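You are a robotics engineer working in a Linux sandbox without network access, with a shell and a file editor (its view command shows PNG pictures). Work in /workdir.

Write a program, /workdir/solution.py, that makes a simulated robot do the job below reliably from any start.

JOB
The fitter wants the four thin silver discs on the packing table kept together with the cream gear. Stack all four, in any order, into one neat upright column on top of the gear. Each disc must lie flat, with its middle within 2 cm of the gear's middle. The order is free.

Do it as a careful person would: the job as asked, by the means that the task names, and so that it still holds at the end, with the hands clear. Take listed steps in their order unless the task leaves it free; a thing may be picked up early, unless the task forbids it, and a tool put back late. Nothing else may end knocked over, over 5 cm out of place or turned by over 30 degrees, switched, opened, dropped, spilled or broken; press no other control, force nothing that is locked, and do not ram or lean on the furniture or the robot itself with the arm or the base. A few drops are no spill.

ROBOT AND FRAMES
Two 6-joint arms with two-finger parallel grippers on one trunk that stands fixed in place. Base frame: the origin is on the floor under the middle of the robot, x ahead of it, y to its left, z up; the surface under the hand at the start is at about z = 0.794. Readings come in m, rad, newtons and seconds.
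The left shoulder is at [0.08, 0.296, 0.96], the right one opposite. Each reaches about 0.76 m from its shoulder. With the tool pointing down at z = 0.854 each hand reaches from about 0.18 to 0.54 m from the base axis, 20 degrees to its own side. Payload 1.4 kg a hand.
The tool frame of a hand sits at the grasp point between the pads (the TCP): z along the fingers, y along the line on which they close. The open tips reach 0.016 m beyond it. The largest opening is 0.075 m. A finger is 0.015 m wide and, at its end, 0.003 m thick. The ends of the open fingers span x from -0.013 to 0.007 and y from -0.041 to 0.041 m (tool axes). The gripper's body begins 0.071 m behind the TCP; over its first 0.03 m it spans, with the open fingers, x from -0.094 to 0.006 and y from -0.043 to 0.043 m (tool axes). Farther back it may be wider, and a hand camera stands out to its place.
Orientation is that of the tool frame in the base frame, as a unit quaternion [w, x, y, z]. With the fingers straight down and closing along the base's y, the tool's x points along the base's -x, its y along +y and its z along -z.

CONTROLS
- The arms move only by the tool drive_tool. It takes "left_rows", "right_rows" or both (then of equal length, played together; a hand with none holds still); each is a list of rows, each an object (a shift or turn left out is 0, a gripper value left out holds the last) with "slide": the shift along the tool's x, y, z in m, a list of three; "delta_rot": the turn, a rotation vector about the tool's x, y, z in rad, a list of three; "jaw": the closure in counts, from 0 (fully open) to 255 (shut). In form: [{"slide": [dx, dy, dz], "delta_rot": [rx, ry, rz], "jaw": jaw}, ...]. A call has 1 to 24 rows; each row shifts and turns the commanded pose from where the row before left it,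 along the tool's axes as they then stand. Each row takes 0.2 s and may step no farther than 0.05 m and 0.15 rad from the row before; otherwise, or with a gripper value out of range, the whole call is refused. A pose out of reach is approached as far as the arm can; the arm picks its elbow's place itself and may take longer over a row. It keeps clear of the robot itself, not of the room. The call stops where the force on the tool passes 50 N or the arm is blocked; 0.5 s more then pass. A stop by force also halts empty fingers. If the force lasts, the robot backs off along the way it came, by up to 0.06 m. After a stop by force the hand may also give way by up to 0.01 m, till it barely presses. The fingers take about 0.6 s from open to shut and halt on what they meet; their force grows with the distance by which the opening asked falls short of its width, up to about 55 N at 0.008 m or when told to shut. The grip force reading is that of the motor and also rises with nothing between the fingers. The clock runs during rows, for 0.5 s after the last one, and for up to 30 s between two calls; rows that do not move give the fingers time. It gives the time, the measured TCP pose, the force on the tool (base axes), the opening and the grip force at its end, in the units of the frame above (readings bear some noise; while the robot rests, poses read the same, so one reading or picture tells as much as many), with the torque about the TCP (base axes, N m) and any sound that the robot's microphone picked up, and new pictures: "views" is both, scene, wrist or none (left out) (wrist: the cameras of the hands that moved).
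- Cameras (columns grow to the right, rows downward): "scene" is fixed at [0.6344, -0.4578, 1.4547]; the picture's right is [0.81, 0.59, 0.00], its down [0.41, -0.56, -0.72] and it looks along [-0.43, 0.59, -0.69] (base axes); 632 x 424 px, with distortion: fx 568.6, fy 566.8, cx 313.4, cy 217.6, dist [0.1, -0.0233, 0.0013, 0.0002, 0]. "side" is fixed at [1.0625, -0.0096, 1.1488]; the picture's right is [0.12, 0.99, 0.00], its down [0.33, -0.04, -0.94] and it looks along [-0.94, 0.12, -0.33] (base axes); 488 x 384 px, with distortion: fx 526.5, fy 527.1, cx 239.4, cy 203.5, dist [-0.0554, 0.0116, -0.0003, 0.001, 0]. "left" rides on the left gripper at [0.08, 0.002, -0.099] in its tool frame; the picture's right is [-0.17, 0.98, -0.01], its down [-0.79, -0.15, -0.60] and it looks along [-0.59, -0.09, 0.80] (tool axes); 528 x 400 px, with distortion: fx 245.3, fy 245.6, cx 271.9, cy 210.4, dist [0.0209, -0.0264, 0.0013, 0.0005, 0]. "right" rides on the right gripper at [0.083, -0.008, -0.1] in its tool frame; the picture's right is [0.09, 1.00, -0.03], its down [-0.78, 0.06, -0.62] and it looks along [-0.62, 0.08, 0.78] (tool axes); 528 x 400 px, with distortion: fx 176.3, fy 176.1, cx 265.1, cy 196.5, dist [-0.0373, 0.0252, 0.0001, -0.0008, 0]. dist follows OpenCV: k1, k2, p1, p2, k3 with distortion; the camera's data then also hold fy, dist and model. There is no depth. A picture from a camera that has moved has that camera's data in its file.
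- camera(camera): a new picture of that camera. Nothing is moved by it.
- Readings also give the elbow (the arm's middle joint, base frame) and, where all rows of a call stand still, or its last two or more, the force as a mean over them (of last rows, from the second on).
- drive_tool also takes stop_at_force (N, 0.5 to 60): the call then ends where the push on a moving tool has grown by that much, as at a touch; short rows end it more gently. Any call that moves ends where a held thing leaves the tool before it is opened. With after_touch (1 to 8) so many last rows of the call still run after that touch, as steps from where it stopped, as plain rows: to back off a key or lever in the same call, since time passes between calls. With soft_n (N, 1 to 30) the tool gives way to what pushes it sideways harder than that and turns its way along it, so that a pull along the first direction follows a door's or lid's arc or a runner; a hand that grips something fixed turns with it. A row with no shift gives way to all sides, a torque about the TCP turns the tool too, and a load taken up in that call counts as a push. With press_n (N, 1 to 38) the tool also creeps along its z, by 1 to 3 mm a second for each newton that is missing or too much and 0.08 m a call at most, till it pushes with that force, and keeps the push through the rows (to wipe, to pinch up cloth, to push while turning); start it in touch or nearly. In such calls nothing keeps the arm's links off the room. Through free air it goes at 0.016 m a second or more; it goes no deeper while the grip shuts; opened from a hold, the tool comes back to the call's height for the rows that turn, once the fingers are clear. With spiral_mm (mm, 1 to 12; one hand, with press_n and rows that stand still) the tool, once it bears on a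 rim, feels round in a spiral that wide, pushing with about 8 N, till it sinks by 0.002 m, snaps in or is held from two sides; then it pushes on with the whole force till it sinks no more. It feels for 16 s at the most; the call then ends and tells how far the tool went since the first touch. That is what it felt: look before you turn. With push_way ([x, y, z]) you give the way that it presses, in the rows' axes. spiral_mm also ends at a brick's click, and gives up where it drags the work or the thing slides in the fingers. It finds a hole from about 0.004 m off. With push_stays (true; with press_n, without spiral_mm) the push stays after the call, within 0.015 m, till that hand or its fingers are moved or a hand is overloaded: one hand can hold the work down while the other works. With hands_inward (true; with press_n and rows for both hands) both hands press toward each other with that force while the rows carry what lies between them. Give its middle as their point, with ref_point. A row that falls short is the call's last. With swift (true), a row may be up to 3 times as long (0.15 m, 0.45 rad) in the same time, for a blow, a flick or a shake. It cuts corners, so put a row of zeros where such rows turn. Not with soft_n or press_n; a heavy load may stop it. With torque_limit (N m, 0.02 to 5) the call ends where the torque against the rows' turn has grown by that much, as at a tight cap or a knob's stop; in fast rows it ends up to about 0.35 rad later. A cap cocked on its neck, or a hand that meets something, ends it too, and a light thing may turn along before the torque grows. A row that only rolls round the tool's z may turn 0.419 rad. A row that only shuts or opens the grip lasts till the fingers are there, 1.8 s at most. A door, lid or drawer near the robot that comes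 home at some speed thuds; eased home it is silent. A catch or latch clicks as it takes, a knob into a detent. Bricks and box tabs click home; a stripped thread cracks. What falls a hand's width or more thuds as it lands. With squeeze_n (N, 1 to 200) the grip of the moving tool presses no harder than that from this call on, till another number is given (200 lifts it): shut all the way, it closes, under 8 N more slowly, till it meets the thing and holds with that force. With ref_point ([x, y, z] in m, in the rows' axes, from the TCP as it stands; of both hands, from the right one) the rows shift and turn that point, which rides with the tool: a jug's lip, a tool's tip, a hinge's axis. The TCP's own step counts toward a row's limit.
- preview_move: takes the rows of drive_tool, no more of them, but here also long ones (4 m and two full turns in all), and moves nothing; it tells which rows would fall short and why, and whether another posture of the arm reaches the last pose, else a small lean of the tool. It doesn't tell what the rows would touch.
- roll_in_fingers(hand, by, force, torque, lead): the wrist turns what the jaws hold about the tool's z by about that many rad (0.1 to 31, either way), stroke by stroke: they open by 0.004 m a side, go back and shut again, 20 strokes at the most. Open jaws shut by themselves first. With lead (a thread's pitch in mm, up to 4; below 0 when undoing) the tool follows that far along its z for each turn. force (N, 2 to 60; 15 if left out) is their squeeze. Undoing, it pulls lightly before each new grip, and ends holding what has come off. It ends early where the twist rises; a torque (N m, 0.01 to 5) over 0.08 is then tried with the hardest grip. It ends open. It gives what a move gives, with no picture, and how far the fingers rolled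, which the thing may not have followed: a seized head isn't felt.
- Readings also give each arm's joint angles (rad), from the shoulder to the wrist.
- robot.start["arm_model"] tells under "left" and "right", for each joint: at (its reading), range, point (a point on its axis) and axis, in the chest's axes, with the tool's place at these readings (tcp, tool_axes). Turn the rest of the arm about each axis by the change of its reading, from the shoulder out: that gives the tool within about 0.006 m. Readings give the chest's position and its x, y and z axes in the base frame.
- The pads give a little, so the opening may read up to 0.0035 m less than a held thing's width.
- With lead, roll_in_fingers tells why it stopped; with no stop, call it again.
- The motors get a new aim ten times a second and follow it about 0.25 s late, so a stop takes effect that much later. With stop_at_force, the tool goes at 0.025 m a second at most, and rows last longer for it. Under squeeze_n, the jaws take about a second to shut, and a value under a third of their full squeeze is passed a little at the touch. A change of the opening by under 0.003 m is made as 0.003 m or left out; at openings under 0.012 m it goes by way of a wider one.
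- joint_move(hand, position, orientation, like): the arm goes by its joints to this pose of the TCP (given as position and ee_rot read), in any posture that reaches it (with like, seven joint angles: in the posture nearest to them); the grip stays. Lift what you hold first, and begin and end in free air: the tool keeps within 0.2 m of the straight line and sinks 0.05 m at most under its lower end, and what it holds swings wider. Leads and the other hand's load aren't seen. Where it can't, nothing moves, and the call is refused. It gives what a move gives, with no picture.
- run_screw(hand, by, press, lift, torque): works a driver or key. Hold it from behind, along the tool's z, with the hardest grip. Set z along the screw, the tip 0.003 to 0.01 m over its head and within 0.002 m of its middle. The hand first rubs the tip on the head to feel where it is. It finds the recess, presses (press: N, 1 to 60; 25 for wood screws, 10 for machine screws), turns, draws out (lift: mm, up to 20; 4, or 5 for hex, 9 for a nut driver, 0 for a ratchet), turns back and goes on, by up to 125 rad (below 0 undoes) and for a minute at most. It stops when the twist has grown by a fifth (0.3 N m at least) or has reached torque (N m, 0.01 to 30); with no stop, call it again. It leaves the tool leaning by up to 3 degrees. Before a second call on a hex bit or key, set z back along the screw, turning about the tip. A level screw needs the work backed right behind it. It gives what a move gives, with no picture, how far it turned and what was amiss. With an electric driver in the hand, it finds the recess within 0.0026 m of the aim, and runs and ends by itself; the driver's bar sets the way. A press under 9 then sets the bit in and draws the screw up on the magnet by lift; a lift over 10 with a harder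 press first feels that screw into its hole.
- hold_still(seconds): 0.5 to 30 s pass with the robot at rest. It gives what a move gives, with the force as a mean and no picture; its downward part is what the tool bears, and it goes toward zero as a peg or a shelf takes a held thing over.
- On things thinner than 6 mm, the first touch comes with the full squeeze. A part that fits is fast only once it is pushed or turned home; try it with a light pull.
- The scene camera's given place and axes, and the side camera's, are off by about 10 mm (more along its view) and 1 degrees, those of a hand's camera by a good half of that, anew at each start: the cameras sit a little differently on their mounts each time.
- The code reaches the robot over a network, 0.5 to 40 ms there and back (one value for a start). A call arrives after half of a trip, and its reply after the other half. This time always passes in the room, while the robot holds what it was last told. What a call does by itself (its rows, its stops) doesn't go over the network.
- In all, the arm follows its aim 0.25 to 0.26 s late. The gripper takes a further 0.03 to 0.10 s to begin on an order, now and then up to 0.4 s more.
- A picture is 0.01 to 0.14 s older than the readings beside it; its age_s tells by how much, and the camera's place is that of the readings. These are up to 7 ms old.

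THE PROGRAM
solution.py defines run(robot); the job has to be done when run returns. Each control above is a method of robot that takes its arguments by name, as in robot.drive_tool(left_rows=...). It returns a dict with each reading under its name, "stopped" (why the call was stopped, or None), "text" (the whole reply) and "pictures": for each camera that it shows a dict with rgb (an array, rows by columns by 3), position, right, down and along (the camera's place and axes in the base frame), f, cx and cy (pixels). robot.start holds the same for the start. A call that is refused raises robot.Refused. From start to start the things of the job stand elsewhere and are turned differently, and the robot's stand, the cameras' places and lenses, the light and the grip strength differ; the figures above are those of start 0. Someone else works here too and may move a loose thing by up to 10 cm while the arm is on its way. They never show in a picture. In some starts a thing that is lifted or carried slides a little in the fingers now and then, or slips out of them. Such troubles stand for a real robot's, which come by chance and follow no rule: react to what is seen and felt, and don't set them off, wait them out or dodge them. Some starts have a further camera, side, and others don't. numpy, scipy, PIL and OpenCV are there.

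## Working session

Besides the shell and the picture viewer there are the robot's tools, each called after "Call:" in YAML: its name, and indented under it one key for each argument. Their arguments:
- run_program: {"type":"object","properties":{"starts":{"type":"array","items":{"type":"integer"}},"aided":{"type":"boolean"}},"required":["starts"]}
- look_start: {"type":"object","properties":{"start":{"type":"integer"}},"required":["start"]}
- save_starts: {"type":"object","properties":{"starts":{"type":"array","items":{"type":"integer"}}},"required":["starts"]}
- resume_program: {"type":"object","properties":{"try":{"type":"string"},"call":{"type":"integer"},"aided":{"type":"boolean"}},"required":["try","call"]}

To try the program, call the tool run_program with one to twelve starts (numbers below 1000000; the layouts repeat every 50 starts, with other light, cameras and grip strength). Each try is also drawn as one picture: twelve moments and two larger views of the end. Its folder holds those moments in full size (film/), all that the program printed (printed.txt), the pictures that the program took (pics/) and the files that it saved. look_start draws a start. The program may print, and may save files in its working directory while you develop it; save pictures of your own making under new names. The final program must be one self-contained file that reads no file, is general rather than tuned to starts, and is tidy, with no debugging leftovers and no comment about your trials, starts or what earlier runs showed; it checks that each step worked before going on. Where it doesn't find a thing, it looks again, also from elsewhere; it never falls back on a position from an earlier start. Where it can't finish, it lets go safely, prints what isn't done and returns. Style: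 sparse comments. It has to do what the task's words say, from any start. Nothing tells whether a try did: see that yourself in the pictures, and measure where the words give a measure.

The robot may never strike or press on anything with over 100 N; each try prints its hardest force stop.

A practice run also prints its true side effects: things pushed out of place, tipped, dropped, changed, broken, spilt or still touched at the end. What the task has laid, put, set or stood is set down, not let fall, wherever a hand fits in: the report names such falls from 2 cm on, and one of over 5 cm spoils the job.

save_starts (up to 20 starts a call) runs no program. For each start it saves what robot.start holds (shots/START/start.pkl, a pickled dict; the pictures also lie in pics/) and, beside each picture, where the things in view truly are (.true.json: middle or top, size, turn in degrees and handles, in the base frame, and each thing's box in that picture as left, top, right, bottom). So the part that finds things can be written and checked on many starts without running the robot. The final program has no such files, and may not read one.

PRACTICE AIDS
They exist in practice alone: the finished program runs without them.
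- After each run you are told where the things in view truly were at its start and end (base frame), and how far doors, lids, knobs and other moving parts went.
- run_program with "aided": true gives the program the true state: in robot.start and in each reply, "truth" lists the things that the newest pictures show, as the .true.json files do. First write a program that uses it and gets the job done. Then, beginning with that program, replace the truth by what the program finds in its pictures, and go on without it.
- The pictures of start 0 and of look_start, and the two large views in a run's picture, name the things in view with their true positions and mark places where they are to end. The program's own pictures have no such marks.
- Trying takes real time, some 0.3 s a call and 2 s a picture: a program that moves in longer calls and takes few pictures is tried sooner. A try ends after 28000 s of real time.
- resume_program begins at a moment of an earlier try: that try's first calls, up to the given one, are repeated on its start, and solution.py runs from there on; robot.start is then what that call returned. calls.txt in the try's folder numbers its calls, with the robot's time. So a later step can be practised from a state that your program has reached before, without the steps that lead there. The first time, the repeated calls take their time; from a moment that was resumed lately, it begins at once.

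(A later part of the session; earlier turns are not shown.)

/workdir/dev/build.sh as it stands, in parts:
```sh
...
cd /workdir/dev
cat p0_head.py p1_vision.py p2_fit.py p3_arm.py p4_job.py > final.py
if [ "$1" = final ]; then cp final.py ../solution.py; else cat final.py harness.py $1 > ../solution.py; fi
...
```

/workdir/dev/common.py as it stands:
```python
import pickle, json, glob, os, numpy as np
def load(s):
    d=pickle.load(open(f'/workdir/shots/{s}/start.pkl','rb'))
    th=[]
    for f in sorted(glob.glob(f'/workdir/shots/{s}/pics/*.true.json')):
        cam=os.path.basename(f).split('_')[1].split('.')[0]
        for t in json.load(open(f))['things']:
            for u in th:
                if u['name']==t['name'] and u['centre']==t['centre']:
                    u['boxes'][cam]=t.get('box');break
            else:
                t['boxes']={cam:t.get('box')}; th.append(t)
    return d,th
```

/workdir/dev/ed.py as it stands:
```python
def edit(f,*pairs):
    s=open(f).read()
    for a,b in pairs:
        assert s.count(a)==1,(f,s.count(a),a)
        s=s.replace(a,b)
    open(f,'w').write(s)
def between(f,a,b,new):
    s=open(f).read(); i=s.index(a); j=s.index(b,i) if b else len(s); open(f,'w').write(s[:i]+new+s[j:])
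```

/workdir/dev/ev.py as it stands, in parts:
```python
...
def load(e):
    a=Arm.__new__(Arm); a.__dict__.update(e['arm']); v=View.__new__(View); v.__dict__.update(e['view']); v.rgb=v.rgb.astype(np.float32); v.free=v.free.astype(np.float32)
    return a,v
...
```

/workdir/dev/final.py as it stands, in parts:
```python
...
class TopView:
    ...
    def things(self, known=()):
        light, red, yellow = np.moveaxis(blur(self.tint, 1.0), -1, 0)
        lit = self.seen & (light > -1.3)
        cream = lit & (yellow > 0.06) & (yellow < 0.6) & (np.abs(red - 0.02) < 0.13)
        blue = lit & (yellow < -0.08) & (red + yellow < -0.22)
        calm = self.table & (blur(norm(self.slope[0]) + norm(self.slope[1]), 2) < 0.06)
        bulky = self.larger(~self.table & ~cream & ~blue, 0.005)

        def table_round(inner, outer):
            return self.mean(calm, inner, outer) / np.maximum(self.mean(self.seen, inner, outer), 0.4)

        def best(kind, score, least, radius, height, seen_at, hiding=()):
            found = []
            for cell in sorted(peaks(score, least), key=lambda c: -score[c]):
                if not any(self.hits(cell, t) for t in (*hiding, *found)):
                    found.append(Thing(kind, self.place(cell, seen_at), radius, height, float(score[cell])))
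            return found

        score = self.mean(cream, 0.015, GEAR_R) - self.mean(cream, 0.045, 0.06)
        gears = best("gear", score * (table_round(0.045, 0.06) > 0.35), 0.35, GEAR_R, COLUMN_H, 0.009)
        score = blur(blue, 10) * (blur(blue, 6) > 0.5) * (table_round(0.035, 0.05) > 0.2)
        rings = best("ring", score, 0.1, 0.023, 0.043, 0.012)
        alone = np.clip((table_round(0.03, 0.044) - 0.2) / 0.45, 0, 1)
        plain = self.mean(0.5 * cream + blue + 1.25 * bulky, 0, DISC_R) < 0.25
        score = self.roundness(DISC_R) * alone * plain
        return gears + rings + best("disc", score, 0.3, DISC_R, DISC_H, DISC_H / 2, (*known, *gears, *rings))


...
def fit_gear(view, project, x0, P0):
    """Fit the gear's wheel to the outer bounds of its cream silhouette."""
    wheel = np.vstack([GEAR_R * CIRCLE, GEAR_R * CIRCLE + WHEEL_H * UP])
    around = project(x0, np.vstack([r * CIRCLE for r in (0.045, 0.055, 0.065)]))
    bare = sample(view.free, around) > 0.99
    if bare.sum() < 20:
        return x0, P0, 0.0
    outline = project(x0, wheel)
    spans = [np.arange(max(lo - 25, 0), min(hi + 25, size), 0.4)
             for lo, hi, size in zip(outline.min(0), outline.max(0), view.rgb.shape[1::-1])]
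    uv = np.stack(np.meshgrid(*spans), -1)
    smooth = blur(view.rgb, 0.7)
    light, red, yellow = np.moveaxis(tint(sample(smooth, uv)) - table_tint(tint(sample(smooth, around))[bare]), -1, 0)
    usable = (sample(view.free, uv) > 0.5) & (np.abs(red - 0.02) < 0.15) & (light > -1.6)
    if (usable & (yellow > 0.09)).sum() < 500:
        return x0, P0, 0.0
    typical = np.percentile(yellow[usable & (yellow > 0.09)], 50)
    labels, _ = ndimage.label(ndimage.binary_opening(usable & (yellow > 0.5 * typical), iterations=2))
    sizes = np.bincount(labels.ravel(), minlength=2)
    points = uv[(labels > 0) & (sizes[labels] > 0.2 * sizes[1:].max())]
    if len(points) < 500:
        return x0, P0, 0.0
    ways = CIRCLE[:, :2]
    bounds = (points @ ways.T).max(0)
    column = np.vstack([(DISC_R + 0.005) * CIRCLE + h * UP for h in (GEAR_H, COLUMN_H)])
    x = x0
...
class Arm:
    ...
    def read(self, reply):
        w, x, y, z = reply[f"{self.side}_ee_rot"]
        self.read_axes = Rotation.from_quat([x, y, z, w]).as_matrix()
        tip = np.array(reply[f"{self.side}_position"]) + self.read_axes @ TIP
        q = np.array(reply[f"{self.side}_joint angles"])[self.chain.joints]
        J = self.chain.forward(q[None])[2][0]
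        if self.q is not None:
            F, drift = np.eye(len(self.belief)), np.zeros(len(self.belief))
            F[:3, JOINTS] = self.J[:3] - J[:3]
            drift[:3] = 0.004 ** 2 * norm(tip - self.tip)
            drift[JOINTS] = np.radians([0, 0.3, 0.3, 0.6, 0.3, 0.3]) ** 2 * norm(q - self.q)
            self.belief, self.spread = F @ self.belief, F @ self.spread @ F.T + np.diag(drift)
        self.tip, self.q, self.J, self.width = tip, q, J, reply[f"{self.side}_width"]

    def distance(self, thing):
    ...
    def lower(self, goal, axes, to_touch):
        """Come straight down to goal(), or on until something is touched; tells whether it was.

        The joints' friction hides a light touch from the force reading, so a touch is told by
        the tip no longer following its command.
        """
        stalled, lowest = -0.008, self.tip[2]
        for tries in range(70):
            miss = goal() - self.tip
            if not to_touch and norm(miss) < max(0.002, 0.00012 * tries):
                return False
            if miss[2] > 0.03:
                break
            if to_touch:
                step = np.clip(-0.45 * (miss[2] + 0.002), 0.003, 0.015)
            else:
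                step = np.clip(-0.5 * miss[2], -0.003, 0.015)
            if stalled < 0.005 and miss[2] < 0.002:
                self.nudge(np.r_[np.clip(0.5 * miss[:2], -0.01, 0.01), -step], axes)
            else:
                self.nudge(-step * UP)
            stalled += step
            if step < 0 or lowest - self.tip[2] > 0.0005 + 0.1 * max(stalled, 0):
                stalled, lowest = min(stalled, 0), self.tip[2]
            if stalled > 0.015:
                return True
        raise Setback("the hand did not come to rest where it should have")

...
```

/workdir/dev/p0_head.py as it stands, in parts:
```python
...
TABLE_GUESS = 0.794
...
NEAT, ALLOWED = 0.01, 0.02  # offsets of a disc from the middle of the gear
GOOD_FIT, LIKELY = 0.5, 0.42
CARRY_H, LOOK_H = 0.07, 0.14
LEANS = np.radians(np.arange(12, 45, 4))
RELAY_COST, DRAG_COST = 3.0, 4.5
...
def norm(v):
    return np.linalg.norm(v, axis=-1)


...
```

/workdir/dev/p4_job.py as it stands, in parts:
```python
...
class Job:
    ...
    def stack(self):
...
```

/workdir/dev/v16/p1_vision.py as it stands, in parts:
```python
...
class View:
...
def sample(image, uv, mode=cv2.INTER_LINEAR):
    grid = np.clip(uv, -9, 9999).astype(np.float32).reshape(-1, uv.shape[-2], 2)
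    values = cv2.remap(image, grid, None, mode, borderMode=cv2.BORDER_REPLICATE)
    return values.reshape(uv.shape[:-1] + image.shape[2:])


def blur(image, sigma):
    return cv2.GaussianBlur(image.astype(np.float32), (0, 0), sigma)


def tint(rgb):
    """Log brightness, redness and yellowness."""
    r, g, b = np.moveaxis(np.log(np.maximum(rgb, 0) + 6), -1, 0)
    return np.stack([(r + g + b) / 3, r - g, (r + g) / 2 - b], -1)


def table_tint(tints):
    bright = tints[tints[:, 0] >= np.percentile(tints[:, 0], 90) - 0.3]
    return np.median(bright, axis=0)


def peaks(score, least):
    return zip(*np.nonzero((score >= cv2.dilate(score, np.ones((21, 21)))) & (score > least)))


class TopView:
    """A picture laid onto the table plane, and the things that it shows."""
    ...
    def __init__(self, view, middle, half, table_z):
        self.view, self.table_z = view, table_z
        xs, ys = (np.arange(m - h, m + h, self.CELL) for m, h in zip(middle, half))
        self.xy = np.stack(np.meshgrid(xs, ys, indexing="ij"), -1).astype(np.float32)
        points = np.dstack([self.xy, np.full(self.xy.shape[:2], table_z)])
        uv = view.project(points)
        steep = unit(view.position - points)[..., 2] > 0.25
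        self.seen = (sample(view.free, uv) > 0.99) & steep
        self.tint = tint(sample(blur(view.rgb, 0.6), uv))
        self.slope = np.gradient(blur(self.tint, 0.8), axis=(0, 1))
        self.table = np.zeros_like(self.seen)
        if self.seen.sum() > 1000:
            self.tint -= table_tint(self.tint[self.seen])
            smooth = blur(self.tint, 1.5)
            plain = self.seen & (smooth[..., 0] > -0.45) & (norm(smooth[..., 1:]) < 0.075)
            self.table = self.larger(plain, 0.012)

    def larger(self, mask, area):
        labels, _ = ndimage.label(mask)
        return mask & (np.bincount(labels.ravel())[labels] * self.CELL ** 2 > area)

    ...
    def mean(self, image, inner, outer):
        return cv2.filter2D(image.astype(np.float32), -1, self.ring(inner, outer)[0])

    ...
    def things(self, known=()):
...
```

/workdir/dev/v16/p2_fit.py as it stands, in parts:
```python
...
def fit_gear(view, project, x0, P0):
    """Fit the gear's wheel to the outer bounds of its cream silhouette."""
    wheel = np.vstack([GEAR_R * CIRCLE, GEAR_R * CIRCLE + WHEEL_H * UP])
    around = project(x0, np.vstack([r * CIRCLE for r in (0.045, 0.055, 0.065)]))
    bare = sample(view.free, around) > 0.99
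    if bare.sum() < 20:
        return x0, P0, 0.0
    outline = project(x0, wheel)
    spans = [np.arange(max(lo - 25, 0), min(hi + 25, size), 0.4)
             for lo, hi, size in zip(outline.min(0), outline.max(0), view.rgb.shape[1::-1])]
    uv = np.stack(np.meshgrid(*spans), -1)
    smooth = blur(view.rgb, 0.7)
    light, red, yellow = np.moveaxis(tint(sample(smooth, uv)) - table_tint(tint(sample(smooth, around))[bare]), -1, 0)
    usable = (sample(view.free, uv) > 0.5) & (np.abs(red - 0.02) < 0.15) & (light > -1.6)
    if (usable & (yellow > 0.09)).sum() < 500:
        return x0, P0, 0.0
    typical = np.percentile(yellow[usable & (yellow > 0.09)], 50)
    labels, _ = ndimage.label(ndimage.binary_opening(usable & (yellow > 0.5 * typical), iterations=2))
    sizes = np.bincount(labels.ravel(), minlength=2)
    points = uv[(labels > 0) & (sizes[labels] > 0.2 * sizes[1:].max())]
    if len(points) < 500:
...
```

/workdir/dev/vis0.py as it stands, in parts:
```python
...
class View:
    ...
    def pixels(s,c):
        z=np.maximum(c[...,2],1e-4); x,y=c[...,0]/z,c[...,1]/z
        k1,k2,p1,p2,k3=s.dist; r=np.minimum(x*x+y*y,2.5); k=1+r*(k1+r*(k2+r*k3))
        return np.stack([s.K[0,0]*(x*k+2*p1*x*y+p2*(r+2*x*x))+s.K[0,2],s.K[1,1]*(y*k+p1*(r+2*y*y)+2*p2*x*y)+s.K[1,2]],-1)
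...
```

View /workdir/dev/fits0.png

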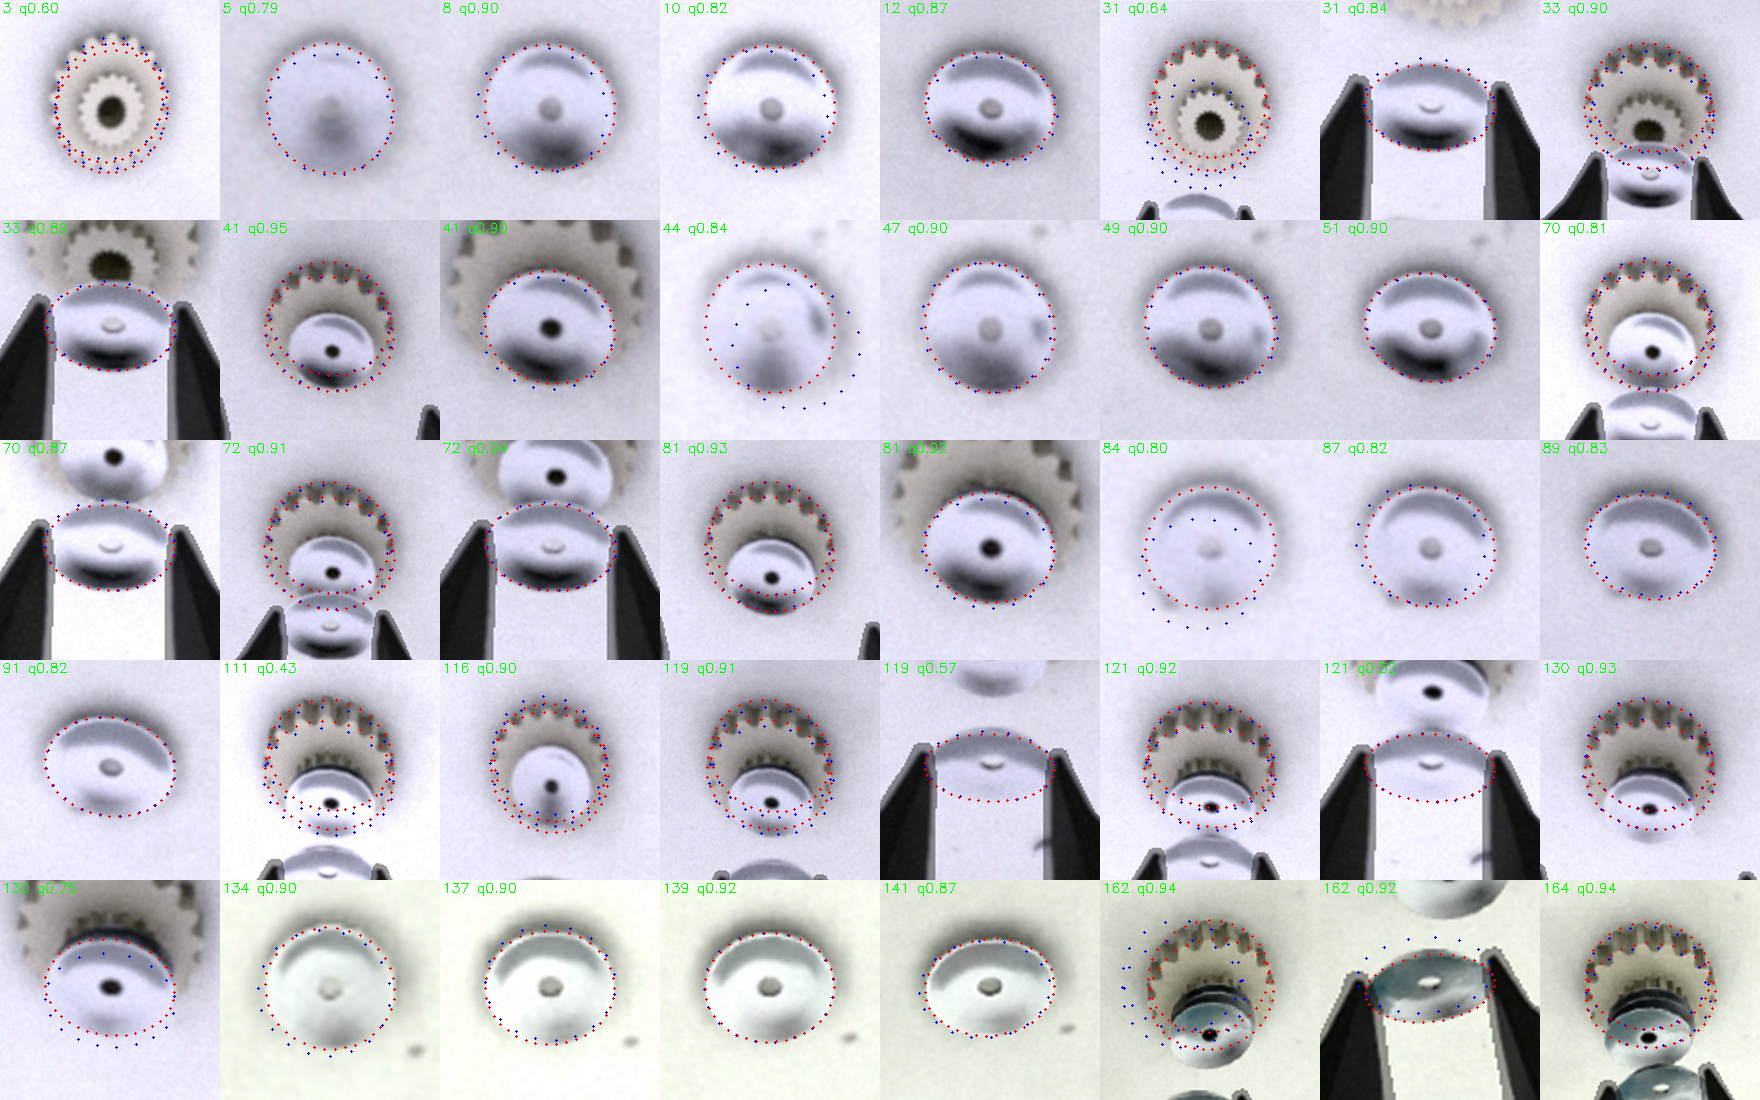

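```bash
cd /workdir/dev; python - <<'E'
import pickle,numpy as np,cv2
s,c=pickle.load(open('/workdir/runs/024_start30/log.pkl','rb'))
for k in (3,111):
    im=cv2.GaussianBlur(c[k-1][2]['pictures']['right']['rgb'].astype(np.float32),(0,0),.7)[100:260,150:400].reshape(-1,3)
    for lo in range(170,256,10):
        m=(im[:,0]>=lo)&(im[:,0]<lo+10)
        if m.sum(): print(lo,m.sum(),np.median(im[m],0).round(),end=' | ')
    print()
E
cat > forces.py <<'E'
import pickle,numpy as np,sys
for d in sys.argv[1:]:
    s,c=pickle.load(open(d+'/log.pkl','rb'))
    f=[(max(r['left_ft_force'][2],r['right_ft_force'][2]),i+1) for i,(n,k,r) in enumerate(c) if n=='drive_tool']
    print(d.split('/')[-1],max(f),end='; ')
E
python forces.py ../runs/0{16,17,24}_*; cat mkset.py gf.py t1.py
```

```text
170 156 [176. 181. 199.] | 180 151 [185. 186. 202.] | 190 228 [196. 195. 209.] | 200 459 [205. 203. 217.] | 210 607 [215. 212. 227.] | 220 736 [226. 224. 242.] | 230 2720 [237. 235. 252.] | 240 27499 [246. 243. 254.] | 250 1869 [251. 248. 255.] | 
170 447 [175. 174. 194.] | 180 439 [185. 184. 202.] | 190 392 [195. 193. 208.] | 200 497 [205. 203. 216.] | 210 517 [215. 213. 227.] | 220 572 [225. 224. 239.] | 230 769 [235. 234. 250.] | 240 1966 [246. 245. 254.] | 250 26440 [254. 254. 254.] | 
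016_start1 (17.6, 87); 016_start10 (14.3, 28); 016_start11 (17.5, 25); 016_start12 (12.6, 25); 016_start13 (17.6, 39); 016_start15 (15.8, 24); 016_start18 (21.8, 67); 016_start2 (21.2, 55); 016_start22 (18.2, 55); 016_start31 (10.1, 25); 016_start36 (12.2, 28); 016_start8 (12.3, 46); 017_start1 (16.2, 89); 017_start14 (12.2, 26); 017_start16 (26.2, 26); 017_start17 (15.9, 68); 017_start18 (23.0, 71); 017_start19 (13.2, 26); 017_start2 (20.4, 48); 017_start22 (17.1, 66); 017_start31 (10.6, 25); 017_start36 (13.0, 68); 017_start58 (14.8, 106); 017_start8 (12.8, 53); 024_start20 (19.4, 28); 024_start21 (16.5, 82); 024_start23 (14.0, 27); 024_start24 (16.7, 27); 024_start25 (16.6, 71); 024_start26 (13.3, 25); 024_start27 (9.4, 25); 024_start28 (26.0, 26); 024_start29 (17.6, 80); 024_start30 (12.0, 64); 024_start32 (12.5, 26); 024_start33 (41.8, 73); import sys,pickle,os,numpy as np,cv2,types,io,contextlib,copy
def collect(run):
    run_dir='/workdir/runs/'+run
    m=types.ModuleType('sol');sys.modules['sol']=m;G=m.__dict__;exec(open(run_dir+'/solution.py').read(),G)
    start,calls=pickle.load(open(run_dir+'/log.pkl','rb'))
    class Fake:
        class Refused(Exception):pass
        def __init__(s): s.start=start;s.i=0
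        def __getattr__(s,n):
            def call(**kw):
                name,k,rep=calls[s.i];s.i+=1
                if isinstance(rep,str): raise s.Refused(rep)
                return rep
            return call
    out=[];A=G['Arm'];last={}
    def snap(a): return copy.deepcopy({k:v for k,v in a.__dict__.items() if k not in('robot','chain')})
    def vs(v): return {k:(x.astype(np.uint8) if k in('rgb','free') else x) for k,x in v.__dict__.items()}
    def wrap(n):
        f=getattr(A,n)
        def g(a,view,*args):
            if n=='acquire': last['acq']=(snap(a),np.array(args[0]))
            else:
                acq=last.pop('acq',None)
                out.append(dict(run=run,call=len(G['_S']['calls']),what=n,args=args,arm=acq[0] if acq else snap(a),xy=acq[1] if acq else None,view=vs(view),truth=G['_S']['truth'],stacked=G['_S']['job'].stacked))
            return f(a,view,*args)
        setattr(A,n,g)
    for n in('acquire','sight','disc_near'): wrap(n)
    G['_S']['out']='/dev/null'
    with contextlib.redirect_stdout(io.StringIO()): G['run'](Fake())
    pickle.dump(out,open('sets/'+run+'.pkl','wb'))
if __name__=='__main__':
    from multiprocessing import Pool
    Pool(2).map(collect,[os.path.basename(a) for a in sys.argv[1:]])
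# collect all gear-fit calls from runs into a pickle-able list, evaluate the current fit_gear
import sys,pickle,os,numpy as np,cv2,types,io,contextlib
def collect(run):
    run_dir='/workdir/runs/'+run
    m=types.ModuleType('sol');sys.modules['sol']=m;G=m.__dict__;exec(open(run_dir+'/solution.py').read(),G)
    m2=types.ModuleType('sol2');sys.modules['sol2']=m2;N=m2.__dict__
    exec(open('final.py').read().replace("    ways = CIRCLE[:, :2]\n","    ways = CIRCLE[:, :2]; globals()['DBG']=(uv,points,yellow,typical)\n"),N)
    start,calls=pickle.load(open(run_dir+'/log.pkl','rb'))
    class Fake:
        class Refused(Exception):pass
        def __init__(s): s.start=start;s.i=0
        def __getattr__(s,n):
            def call(**kw):
                name,k,rep=calls[s.i];s.i+=1
                if isinstance(rep,str): raise s.Refused(rep)
                return rep
            return call
    out=[]
    def onfit(name,a,r):
        if name=='fit_gear':
            n=N['fit_gear'](*a); uv,points,yellow,typ=N['DBG']
            im=N['sample'](a[0].rgb,uv).clip(0,255).astype(np.uint8)[...,::-1].copy(); mk=np.zeros(im.shape[:2],np.uint8)
            ij=np.round((points-uv[0,0])/0.4).astype(int); mk[ij[:,1],ij[:,0]]=1
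            cs,_=cv2.findContours(mk,cv2.RETR_LIST,cv2.CHAIN_APPROX_NONE); cv2.drawContours(im,cs,-1,(0,0,255),1)
            im=cv2.resize(im,(260,260)); cv2.putText(im,'%s %d %.2f>%.2f t%.2f'%(run[9:],len(G['_S']['calls']),r[2],n[2],typ),(2,12),0,.45,(0,255,0),1)
            out.append((r[2],n[2],np.linalg.norm(n[0][:3]-r[0][:3]),im))
    G['_S']['out']='/dev/null';G['_S']['onfit']=onfit
    with contextlib.redirect_stdout(io.StringIO()): G['run'](Fake())
    return out
if __name__=='__main__':
    from multiprocessing import Pool
    R=sum(Pool(4).map(collect,[os.path.basename(a) for a in sys.argv[1:]]),[])
    q=np.array([r[:3] for r in R]); print(len(R),'old',np.percentile(q[:,0],[0,2,10,50]).round(2),'new',np.percentile(q[:,1],[0,2,10,50]).round(2),'shift',np.percentile(q[:,2],[50,90,100]).round(4))
    t=[r[3] for r in sorted(R,key=lambda r:min(r[:2]))[:18]]
    cv2.imwrite('gf.png',np.vstack([np.hstack(t[i:i+6]) for i in range(0,18,6)]))
from common import *
import time
exec(open('p0_head.py').read()+open('p1_vision.py').read())
import collections
S=collections.defaultdict(list)
for s in range(40):
    d,th=load(s)
    for cam in ('scene','side'):
        t0=time.time(); f=TopView(View(d['pictures'][cam]),(0.38,0),(0.56,1.12),TABLE_GUESS).things(); dt=time.time()-t0
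        used=[]
        for t in th:
            k='disc' if 'disc' in t['name'] else 'gear' if 'gear' in t['name'] else 'ring'
            c=[u for u in f if u.kind==k and norm(u.xy-t['centre'][:2])<(.07 if cam=='scene' else .12) and u not in used]
            if not c: print(s,cam,'miss',k,t['centre'],t['boxes'][cam]);continue
            u=min(c,key=lambda u:norm(u.xy-t['centre'][:2])-.1*u.score);used.append(u);S[cam,k].append((u.score,norm(u.xy-t['centre'][:2])))
        fp=[(u.kind,u.xy.round(2).tolist(),round(u.score,2)) for u in f if u not in used and u.kind!='ring']
        if fp: print(s,cam,'fp',fp)
print(dt)
for k,v in S.items(): v=np.array(v);print(k,len(v),np.percentile(v[:,0],[0,5,50]).round(2),np.percentile(v[:,1],[50,95,100]).round(3))
```

```bash
cd /workdir/dev; python t1.py | tail -7 | cut -c1-200; python t1.py | grep -c "scene miss"; python - <<'E'
from ed import *
between('p1_vision.py','def tint(','def peaks(','''def table_colour(pixels):
    """The log colour of the brighter pixels; overexposed ones tell nothing of the hue."""
    shade = np.log(pixels + 6)
    light = shade.mean(1, keepdims=True)
    bright = light[:, 0] >= np.percentile(light, 90) - 0.3
    whole = bright & (pixels.max(1) < CLIPPED)
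    return np.median(light[bright]) + np.median((shade - light)[whole if whole.sum() > 20 else bright], axis=0)


def tint(rgb, table):
    """Log brightness, redness and yellowness against the table's colour."""
    shade = np.log(rgb + 6) - table
    r, g, b = np.moveaxis(np.where(rgb < CLIPPED, shade, shade.max(-1, keepdims=True)), -1, 0)
    return np.stack([(r + g + b) / 3, r - g, (r + g) / 2 - b], -1)


''')
edit('p1_vision.py',('''        self.tint = tint(sample(blur(view.rgb, 0.6), uv))
        self.slope = np.gradient(blur(self.tint, 0.8), axis=(0, 1))
        self.table = np.zeros_like(self.seen)
        if self.seen.sum() > 1000:
            self.tint -= table_tint(self.tint[self.seen])
            smooth = blur(self.tint, 1.5)
            plain = self.seen & (smooth[..., 0] > -0.45) & (norm(smooth[..., 1:]) < 0.075)
            self.table = self.larger(plain, 0.012)
''','''        rgb = sample(blur(view.rgb, 0.6), uv)
        self.tint = tint(rgb, table_colour(rgb[self.seen]) if self.seen.any() else 0)
        self.slope = np.gradient(blur(self.tint, 0.8), axis=(0, 1))
        smooth = blur(self.tint, 1.5)
        self.table = self.larger(self.seen & (smooth[..., 0] > -0.45) & (norm(smooth[..., 1:]) < 0.075), 0.012)
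'''))
edit('p0_head.py',("GOOD_FIT, LIKELY = 0.5, 0.42\n","GOOD_FIT, LIKELY = 0.5, 0.42\nCLIPPED = 251\n"))
edit('p2_fit.py',("for r in (0.045, 0.055, 0.065)]","for r in (0.04, 0.045, 0.05, 0.06, 0.08, 0.11)]"),
("tint(sample(smooth, uv)) - table_tint(tint(sample(smooth, around))[bare])","tint(sample(smooth, uv), table_colour(sample(smooth, around)[bare]))"))
E
./build.sh;  python t1.py | tail -7 | cut -c1-200; python t1.py | grep "scene miss"; nproc; time python gf.py ../runs/024_* ../runs/017_start{8,14,16,17,18,19,58} ../runs/016_start{10,11,12,13,15}
```

```text
0.7625911235809326
('scene', 'disc') 160 [0.39 0.44 0.54] [0.02  0.046 0.053]
('scene', 'gear') 40 [1. 1. 1.] [0.022 0.041 0.044]
('scene', 'ring') 33 [0.39 0.44 0.67] [0.018 0.036 0.039]
('side', 'disc') 154 [0.41 0.45 0.53] [0.017 0.046 0.071]
('side', 'gear') 40 [0.81 0.89 0.99] [0.016 0.039 0.058]
('side', 'ring') 34 [0.4  0.59 0.76] [0.018 0.044 0.057]
1
1144 final.py
0.8426923751831055
('scene', 'disc') 160 [0.39 0.44 0.54] [0.02  0.046 0.053]
('scene', 'gear') 40 [1. 1. 1.] [0.022 0.041 0.043]
('scene', 'ring') 33 [0.39 0.44 0.67] [0.018 0.036 0.039]
('side', 'disc') 155 [0.41 0.45 0.53] [0.017 0.046 0.071]
('side', 'gear') 40 [0.81 0.91 0.99] [0.016 0.039 0.058]
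('side', 'ring') 34 [0.4  0.59 0.76] [0.018 0.044 0.057]
16 scene miss ring [0.61, 0.056, 0.803] [326, 417, 359, 451]
2
338 old [0.43 0.87 0.91 0.93] new [0.64 0.88 0.91 0.93] shift [0.     0.0001 0.0156]
real	4m26.797s
user	8m37.967s
sys	0m4.177s
```

View /workdir/dev/gf.png

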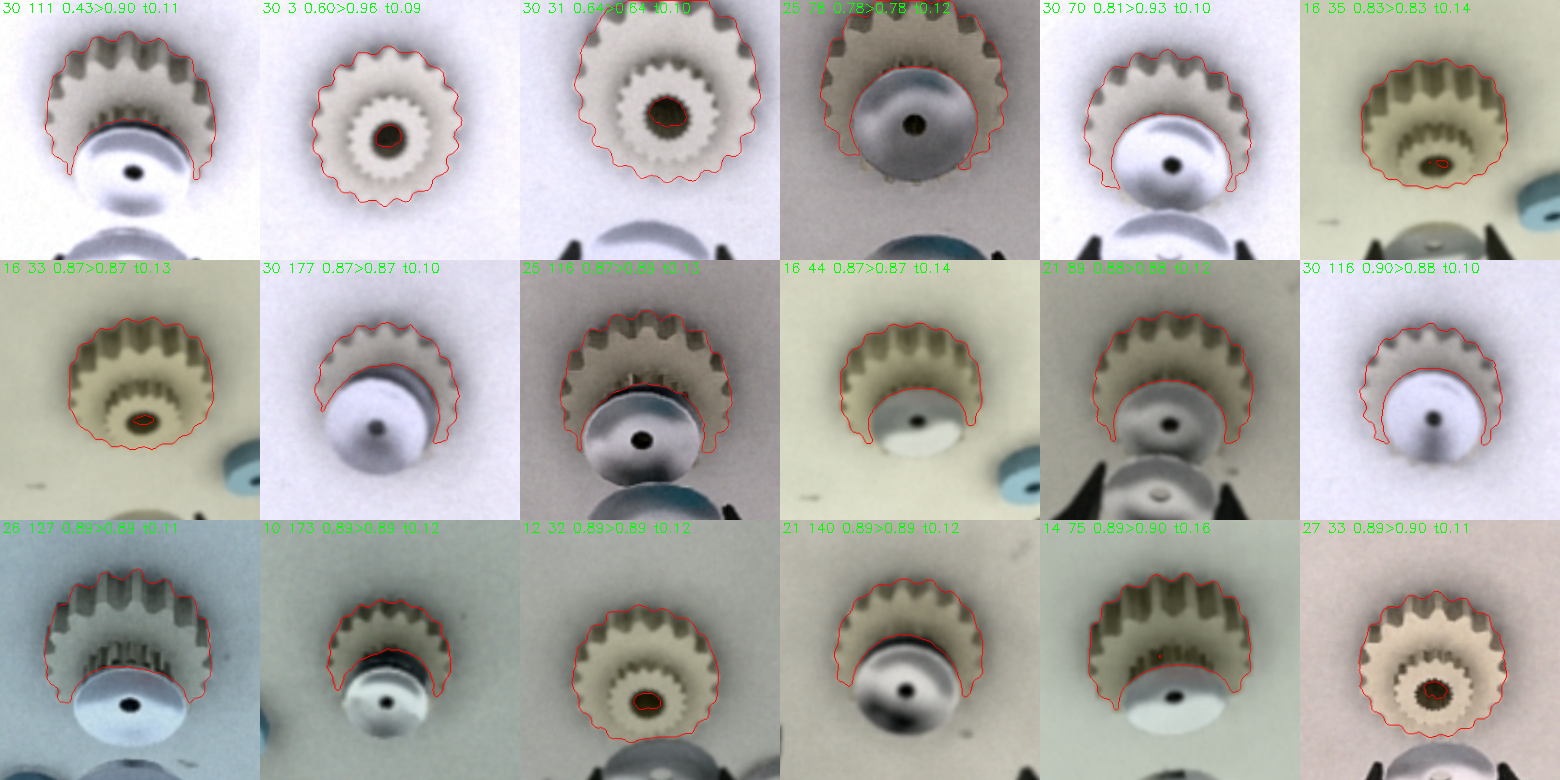

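Call:
save_starts:
  starts: [50,51,52,53,54,55,56,57,59,60,61,62,63,64,65,66,67,68,69,70]

```text
shots/50: start.pkl, pics/000_scene.true.json, pics/000_right.true.json, pics/000_left.true.json, pics/000_side.true.json
shots/51: start.pkl, pics/000_scene.true.json, pics/000_right.true.json, pics/000_left.true.json, pics/000_side.true.json
shots/52: start.pkl, pics/000_scene.true.json, pics/000_right.true.json, pics/000_left.true.json, pics/000_side.true.json
shots/53: start.pkl, pics/000_scene.true.json, pics/000_right.true.json, pics/000_left.true.json, pics/000_side.true.json
shots/54: start.pkl, pics/000_scene.true.json, pics/000_right.true.json, pics/000_left.true.json, pics/000_side.true.json
shots/55: start.pkl, pics/000_scene.true.json, pics/000_right.true.json, pics/000_left.true.json, pics/000_side.true.json
shots/56: start.pkl, pics/000_scene.true.json, pics/000_right.true.json, pics/000_left.true.json, pics/000_side.true.json
shots/57: start.pkl, pics/000_scene.true.json, pics/000_right.true.json, pics/000_left.true.json, pics/000_side.true.json
shots/59: start.pkl, pics/000_scene.true.json, pics/000_right.true.json, pics/000_left.true.json, pics/000_side.true.json
shots/60: start.pkl, pics/000_scene.true.json, pics/000_right.true.json, pics/000_left.true.json, pics/000_side.true.json
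shots/61: start.pkl, pics/000_scene.true.json, pics/000_right.true.json, pics/000_left.true.json, pics/000_side.true.json
shots/62: start.pkl, pics/000_scene.true.json, pics/000_right.true.json, pics/000_left.true.json, pics/000_side.true.json
shots/63: start.pkl, pics/000_scene.true.json, pics/000_right.true.json, pics/000_left.true.json, pics/000_side.true.json
shots/64: start.pkl, pics/000_scene.true.json, pics/000_right.true.json, pics/000_left.true.json, pics/000_side.true.json
shots/65: start.pkl, pics/000_scene.true.json, pics/000_right.true.json, pics/000_left.true.json, pics/000_side.true.json
shots/66: start.pkl, pics/000_scene.true.json, pics/000_right.true.json, pics/000_left.true.json, pics/000_side.true.json
shots/67: start.pkl, pics/000_scene.true.json, pics/000_right.true.json, pics/000_left.true.json, pics/000_side.true.json
shots/68: start.pkl, pics/000_scene.true.json, pics/000_right.true.json, pics/000_left.true.json, pics/000_side.true.json
shots/69: start.pkl, pics/000_scene.true.json, pics/000_right.true.json, pics/000_left.true.json, pics/000_side.true.json
shots/70: start.pkl, pics/000_scene.true.json, pics/000_right.true.json, pics/000_left.true.json, pics/000_side.true.json
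```

Call:
save_starts:
  starts: [71,72,73,74,75,76,77,78,79,80,81,82,83,84,85,86,87,88,89,130]

```text
shots/71: start.pkl, pics/000_scene.true.json, pics/000_right.true.json, pics/000_left.true.json, pics/000_side.true.json
shots/72: start.pkl, pics/000_scene.true.json, pics/000_right.true.json, pics/000_left.true.json, pics/000_side.true.json
shots/73: start.pkl, pics/000_scene.true.json, pics/000_right.true.json, pics/000_left.true.json, pics/000_side.true.json
shots/74: start.pkl, pics/000_scene.true.json, pics/000_right.true.json, pics/000_left.true.json, pics/000_side.true.json
shots/75: start.pkl, pics/000_scene.true.json, pics/000_right.true.json, pics/000_left.true.json, pics/000_side.true.json
shots/76: start.pkl, pics/000_scene.true.json, pics/000_right.true.json, pics/000_left.true.json, pics/000_side.true.json
shots/77: start.pkl, pics/000_scene.true.json, pics/000_right.true.json, pics/000_left.true.json, pics/000_side.true.json
shots/78: start.pkl, pics/000_scene.true.json, pics/000_right.true.json, pics/000_left.true.json, pics/000_side.true.json
shots/79: start.pkl, pics/000_scene.true.json, pics/000_right.true.json, pics/000_left.true.json, pics/000_side.true.json
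shots/80: start.pkl, pics/000_scene.true.json, pics/000_right.true.json, pics/000_left.true.json, pics/000_side.true.json
shots/81: start.pkl, pics/000_scene.true.json, pics/000_right.true.json, pics/000_left.true.json, pics/000_side.true.json
shots/82: start.pkl, pics/000_scene.true.json, pics/000_right.true.json, pics/000_left.true.json, pics/000_side.true.json
shots/83: start.pkl, pics/000_scene.true.json, pics/000_right.true.json, pics/000_left.true.json, pics/000_side.true.json
shots/84: start.pkl, pics/000_scene.true.json, pics/000_right.true.json, pics/000_left.true.json, pics/000_side.true.json
shots/85: start.pkl, pics/000_scene.true.json, pics/000_right.true.json, pics/000_left.true.json, pics/000_side.true.json
shots/86: start.pkl, pics/000_scene.true.json, pics/000_right.true.json, pics/000_left.true.json, pics/000_side.true.json
shots/87: start.pkl, pics/000_scene.true.json, pics/000_right.true.json, pics/000_left.true.json, pics/000_side.true.json
shots/88: start.pkl, pics/000_scene.true.json, pics/000_right.true.json, pics/000_left.true.json, pics/000_side.true.json
shots/89: start.pkl, pics/000_scene.true.json, pics/000_right.true.json, pics/000_left.true.json, pics/000_side.true.json
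shots/130: start.pkl, pics/000_scene.true.json, pics/000_right.true.json, pics/000_left.true.json, pics/000_side.true.json
```

```bash
cd /workdir/dev; sed -i 's/for s in range(40):/for s in sorted(map(int,os.listdir("..\/shots"))):/' t1.py; cat > gy.py <<'E'
from common import *
exec(open('p0_head.py').read()+open('p1_vision.py').read())
out=[]
for s in sorted(map(int,os.listdir('../shots'))):
    d,th=load(s)
    g=[t for t in th if 'gear' in t['name']][0]
    top=TopView(View(d['pictures']['scene']),(0.38,0),(0.56,1.12),TABLE_GUESS)
    f=[t for t in top.things() if t.kind=='gear' and norm(t.xy-g['centre'][:2])<.07]
    if not f: print(s,'MISS'); continue
    r=norm(top.xy-f[0].xy); T=blur(top.tint,1.0)
    out.append((s,*np.median(T[(r>0.01)&(r<0.024)],0),*np.percentile(T[(r>0.045)&(r<0.3)&top.table][:,2],[95,99.5]),'side' in d['pictures']))
o=np.array(out); np.set_printoptions(precision=3,suppress=True,linewidth=200)
print(np.percentile(o[:,1:],[0,5,50,95,100],axis=0)); print(o[np.argsort(o[:,3])[:6]]); print(o[o[:,-1]==0,0])
E
python gy.py; python t1.py | grep -v "side miss\|side fp" | cut -c1-200
```

```text
[[-0.646  0.018  0.088  0.005  0.007  1.   ]
 [-0.307  0.022  0.097  0.006  0.008  1.   ]
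 [-0.222  0.031  0.117  0.007  0.012  1.   ]
 [-0.136  0.044  0.14   0.01   0.019  1.   ]
 [-0.112  0.048  0.187  0.015  0.03   1.   ]]
[[26.    -0.143  0.032  0.088  0.008  0.012  1.   ]
 [89.    -0.269  0.031  0.094  0.005  0.007  1.   ]
 [71.    -0.299  0.029  0.095  0.008  0.012  1.   ]
 [37.    -0.264  0.03   0.096  0.01   0.013  1.   ]
 [ 0.    -0.255  0.029  0.097  0.006  0.01   1.   ]
 [51.    -0.127  0.024  0.102  0.006  0.009  1.   ]]
[]
5 scene fp [('disc', [0.33, -0.25], 0.36), ('disc', [0.22, -0.04], 0.35)]
6 scene fp [('disc', [-0.03, 0.1], 0.36), ('disc', [0.01, 0.12], 0.35), ('disc', [-0.15, -0.91], 0.32), ('disc', [-0.11, 0.17], 0.31), ('disc', [-0.08, 0.08], 0.31), ('disc', [0.05, 0.13], 0.3)]
9 scene fp [('gear', [-0.17, 1.06], 0.43)]
16 scene miss ring [0.61, 0.056, 0.803] [326, 417, 359, 451]
36 scene fp [('gear', [0.61, 1.1], 0.43), ('disc', [0.78, 1.09], 0.39)]
53 scene miss disc [0.406, -0.784, 0.79] [406, 212, 416, 222]
53 scene fp [('disc', [0.79, -0.74], 0.42)]
56 scene fp [('disc', [-0.06, -0.03], 0.33)]
57 scene miss ring [0.644, -0.029, 0.8] None
59 scene fp [('disc', [0.34, 0.94], 0.33)]
71 scene fp [('disc', [0.01, 0.07], 0.34), ('disc', [-0.04, 0.65], 0.33)]
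76 scene fp [('disc', [0.24, -0.04], 0.34)]
82 scene fp [('disc', [0.64, 0.11], 0.37), ('disc', [0.52, 0.16], 0.34)]
89 scene miss disc [0.267, -0.207, 0.801] [266, 246, 283, 264]
0.7484736442565918
('scene', 'disc') 318 [0.38 0.43 0.54] [0.017 0.04  0.053]
('scene', 'gear') 80 [0.97 1.   1.  ] [0.016 0.036 0.043]
('scene', 'ring') 67 [0.39 0.43 0.67] [0.017 0.034 0.039]
('side', 'disc') 309 [0.41 0.45 0.54] [0.017 0.046 0.088]
('side', 'gear') 80 [0.81 0.88 0.99] [0.015 0.039 0.06 ]
('side', 'ring') 69 [0.4  0.68 0.76] [0.017 0.043 0.057]
```

```bash
cd /workdir/dev; python - <<'E'
from ed import *
edit('p0_head.py',("CLIPPED = 251\n","CLIPPED = 251\nCREAM = 0.05  # least yellowness against the table\n"))
edit('p1_vision.py',("(yellow > 0.06)","(yellow > CREAM)"))
edit('p2_fit.py',("max(lo - 25, 0), min(hi + 25, size)","max(lo - 45, 0), min(hi + 45, size)"),
('''    if (usable & (yellow > 0.09)).sum() < 500:
        return x0, P0, 0.0
    typical = np.percentile(yellow[usable & (yellow > 0.09)], 50)
''','''    if (usable & (yellow > CREAM)).sum() < 500:
        return x0, P0, 0.0
    typical = np.percentile(yellow[usable & (yellow > CREAM)], 55)
'''))
edit('p3_arm.py',('''        self.tip, self.q, self.J, self.width = tip, q, J, reply[f"{self.side}_width"]
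''','''        self.tip, self.q, self.J = tip, q, J
        self.width, self.force = reply[f"{self.side}_width"], reply[f"{self.side}_ft_force"]
'''),
("            if stalled > 0.015:\n","            if stalled > 0.015 or self.force[2] > 13:\n"),
("so a touch is told by\n        the tip","so it is also told by\n        the tip"))
E
./build.sh; python t1.py | grep -v "side miss\|side fp" | cut -c1-200; python - <<'E'
import pickle,numpy as np,glob
from final import *
F=[]
for d in glob.glob('../runs/024_*')+glob.glob('../runs/017_*'):
    s,c=pickle.load(open(d+'/log.pkl','rb'))
    for n,k,r in c:
        if n!='drive_tool':continue
        side='left' if 'left_rows' in k else 'right'
        if r[side+'_position'][2]>0.84: F.append(r[side+'_ft_force'][2])
print(len(F),np.percentile(F,[0,1,50,99,99.9,100]))
E
```

```text
1146 final.py
5 scene fp [('disc', [0.33, -0.25], 0.36), ('disc', [0.22, -0.04], 0.35)]
6 scene fp [('disc', [-0.03, 0.1], 0.36), ('disc', [0.01, 0.12], 0.35), ('disc', [-0.15, -0.91], 0.32), ('disc', [-0.11, 0.17], 0.31), ('disc', [-0.08, 0.08], 0.31), ('disc', [0.05, 0.13], 0.3)]
9 scene fp [('gear', [-0.17, 1.06], 0.51)]
16 scene miss ring [0.61, 0.056, 0.803] [326, 417, 359, 451]
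36 scene fp [('gear', [0.6, 1.1], 0.48), ('disc', [0.78, 1.09], 0.39)]
53 scene miss disc [0.406, -0.784, 0.79] [406, 212, 416, 222]
53 scene fp [('disc', [0.79, -0.74], 0.42)]
56 scene fp [('disc', [-0.06, -0.03], 0.33)]
57 scene miss ring [0.644, -0.029, 0.8] None
59 scene fp [('disc', [0.34, 0.94], 0.33)]
71 scene fp [('disc', [0.01, 0.07], 0.34), ('disc', [-0.04, 0.65], 0.33)]
76 scene fp [('gear', [0.05, 0.59], 0.36), ('disc', [0.24, -0.04], 0.34)]
82 scene fp [('disc', [0.64, 0.11], 0.37), ('disc', [0.52, 0.16], 0.34)]
89 scene miss disc [0.267, -0.207, 0.801] [266, 246, 283, 264]
0.711937665939331
('scene', 'disc') 318 [0.38 0.43 0.54] [0.017 0.04  0.053]
('scene', 'gear') 80 [0.97 1.   1.  ] [0.016 0.033 0.044]
('scene', 'ring') 67 [0.39 0.43 0.67] [0.017 0.034 0.039]
('side', 'disc') 309 [0.41 0.45 0.54] [0.017 0.046 0.088]
('side', 'gear') 80 [0.79 0.85 0.98] [0.015 0.039 0.06 ]
('side', 'ring') 69 [0.4  0.68 0.76] [0.017 0.043 0.057]
2836 [-5.3   -4.2   -0.3    2.9    3.733  4.1  ]
```

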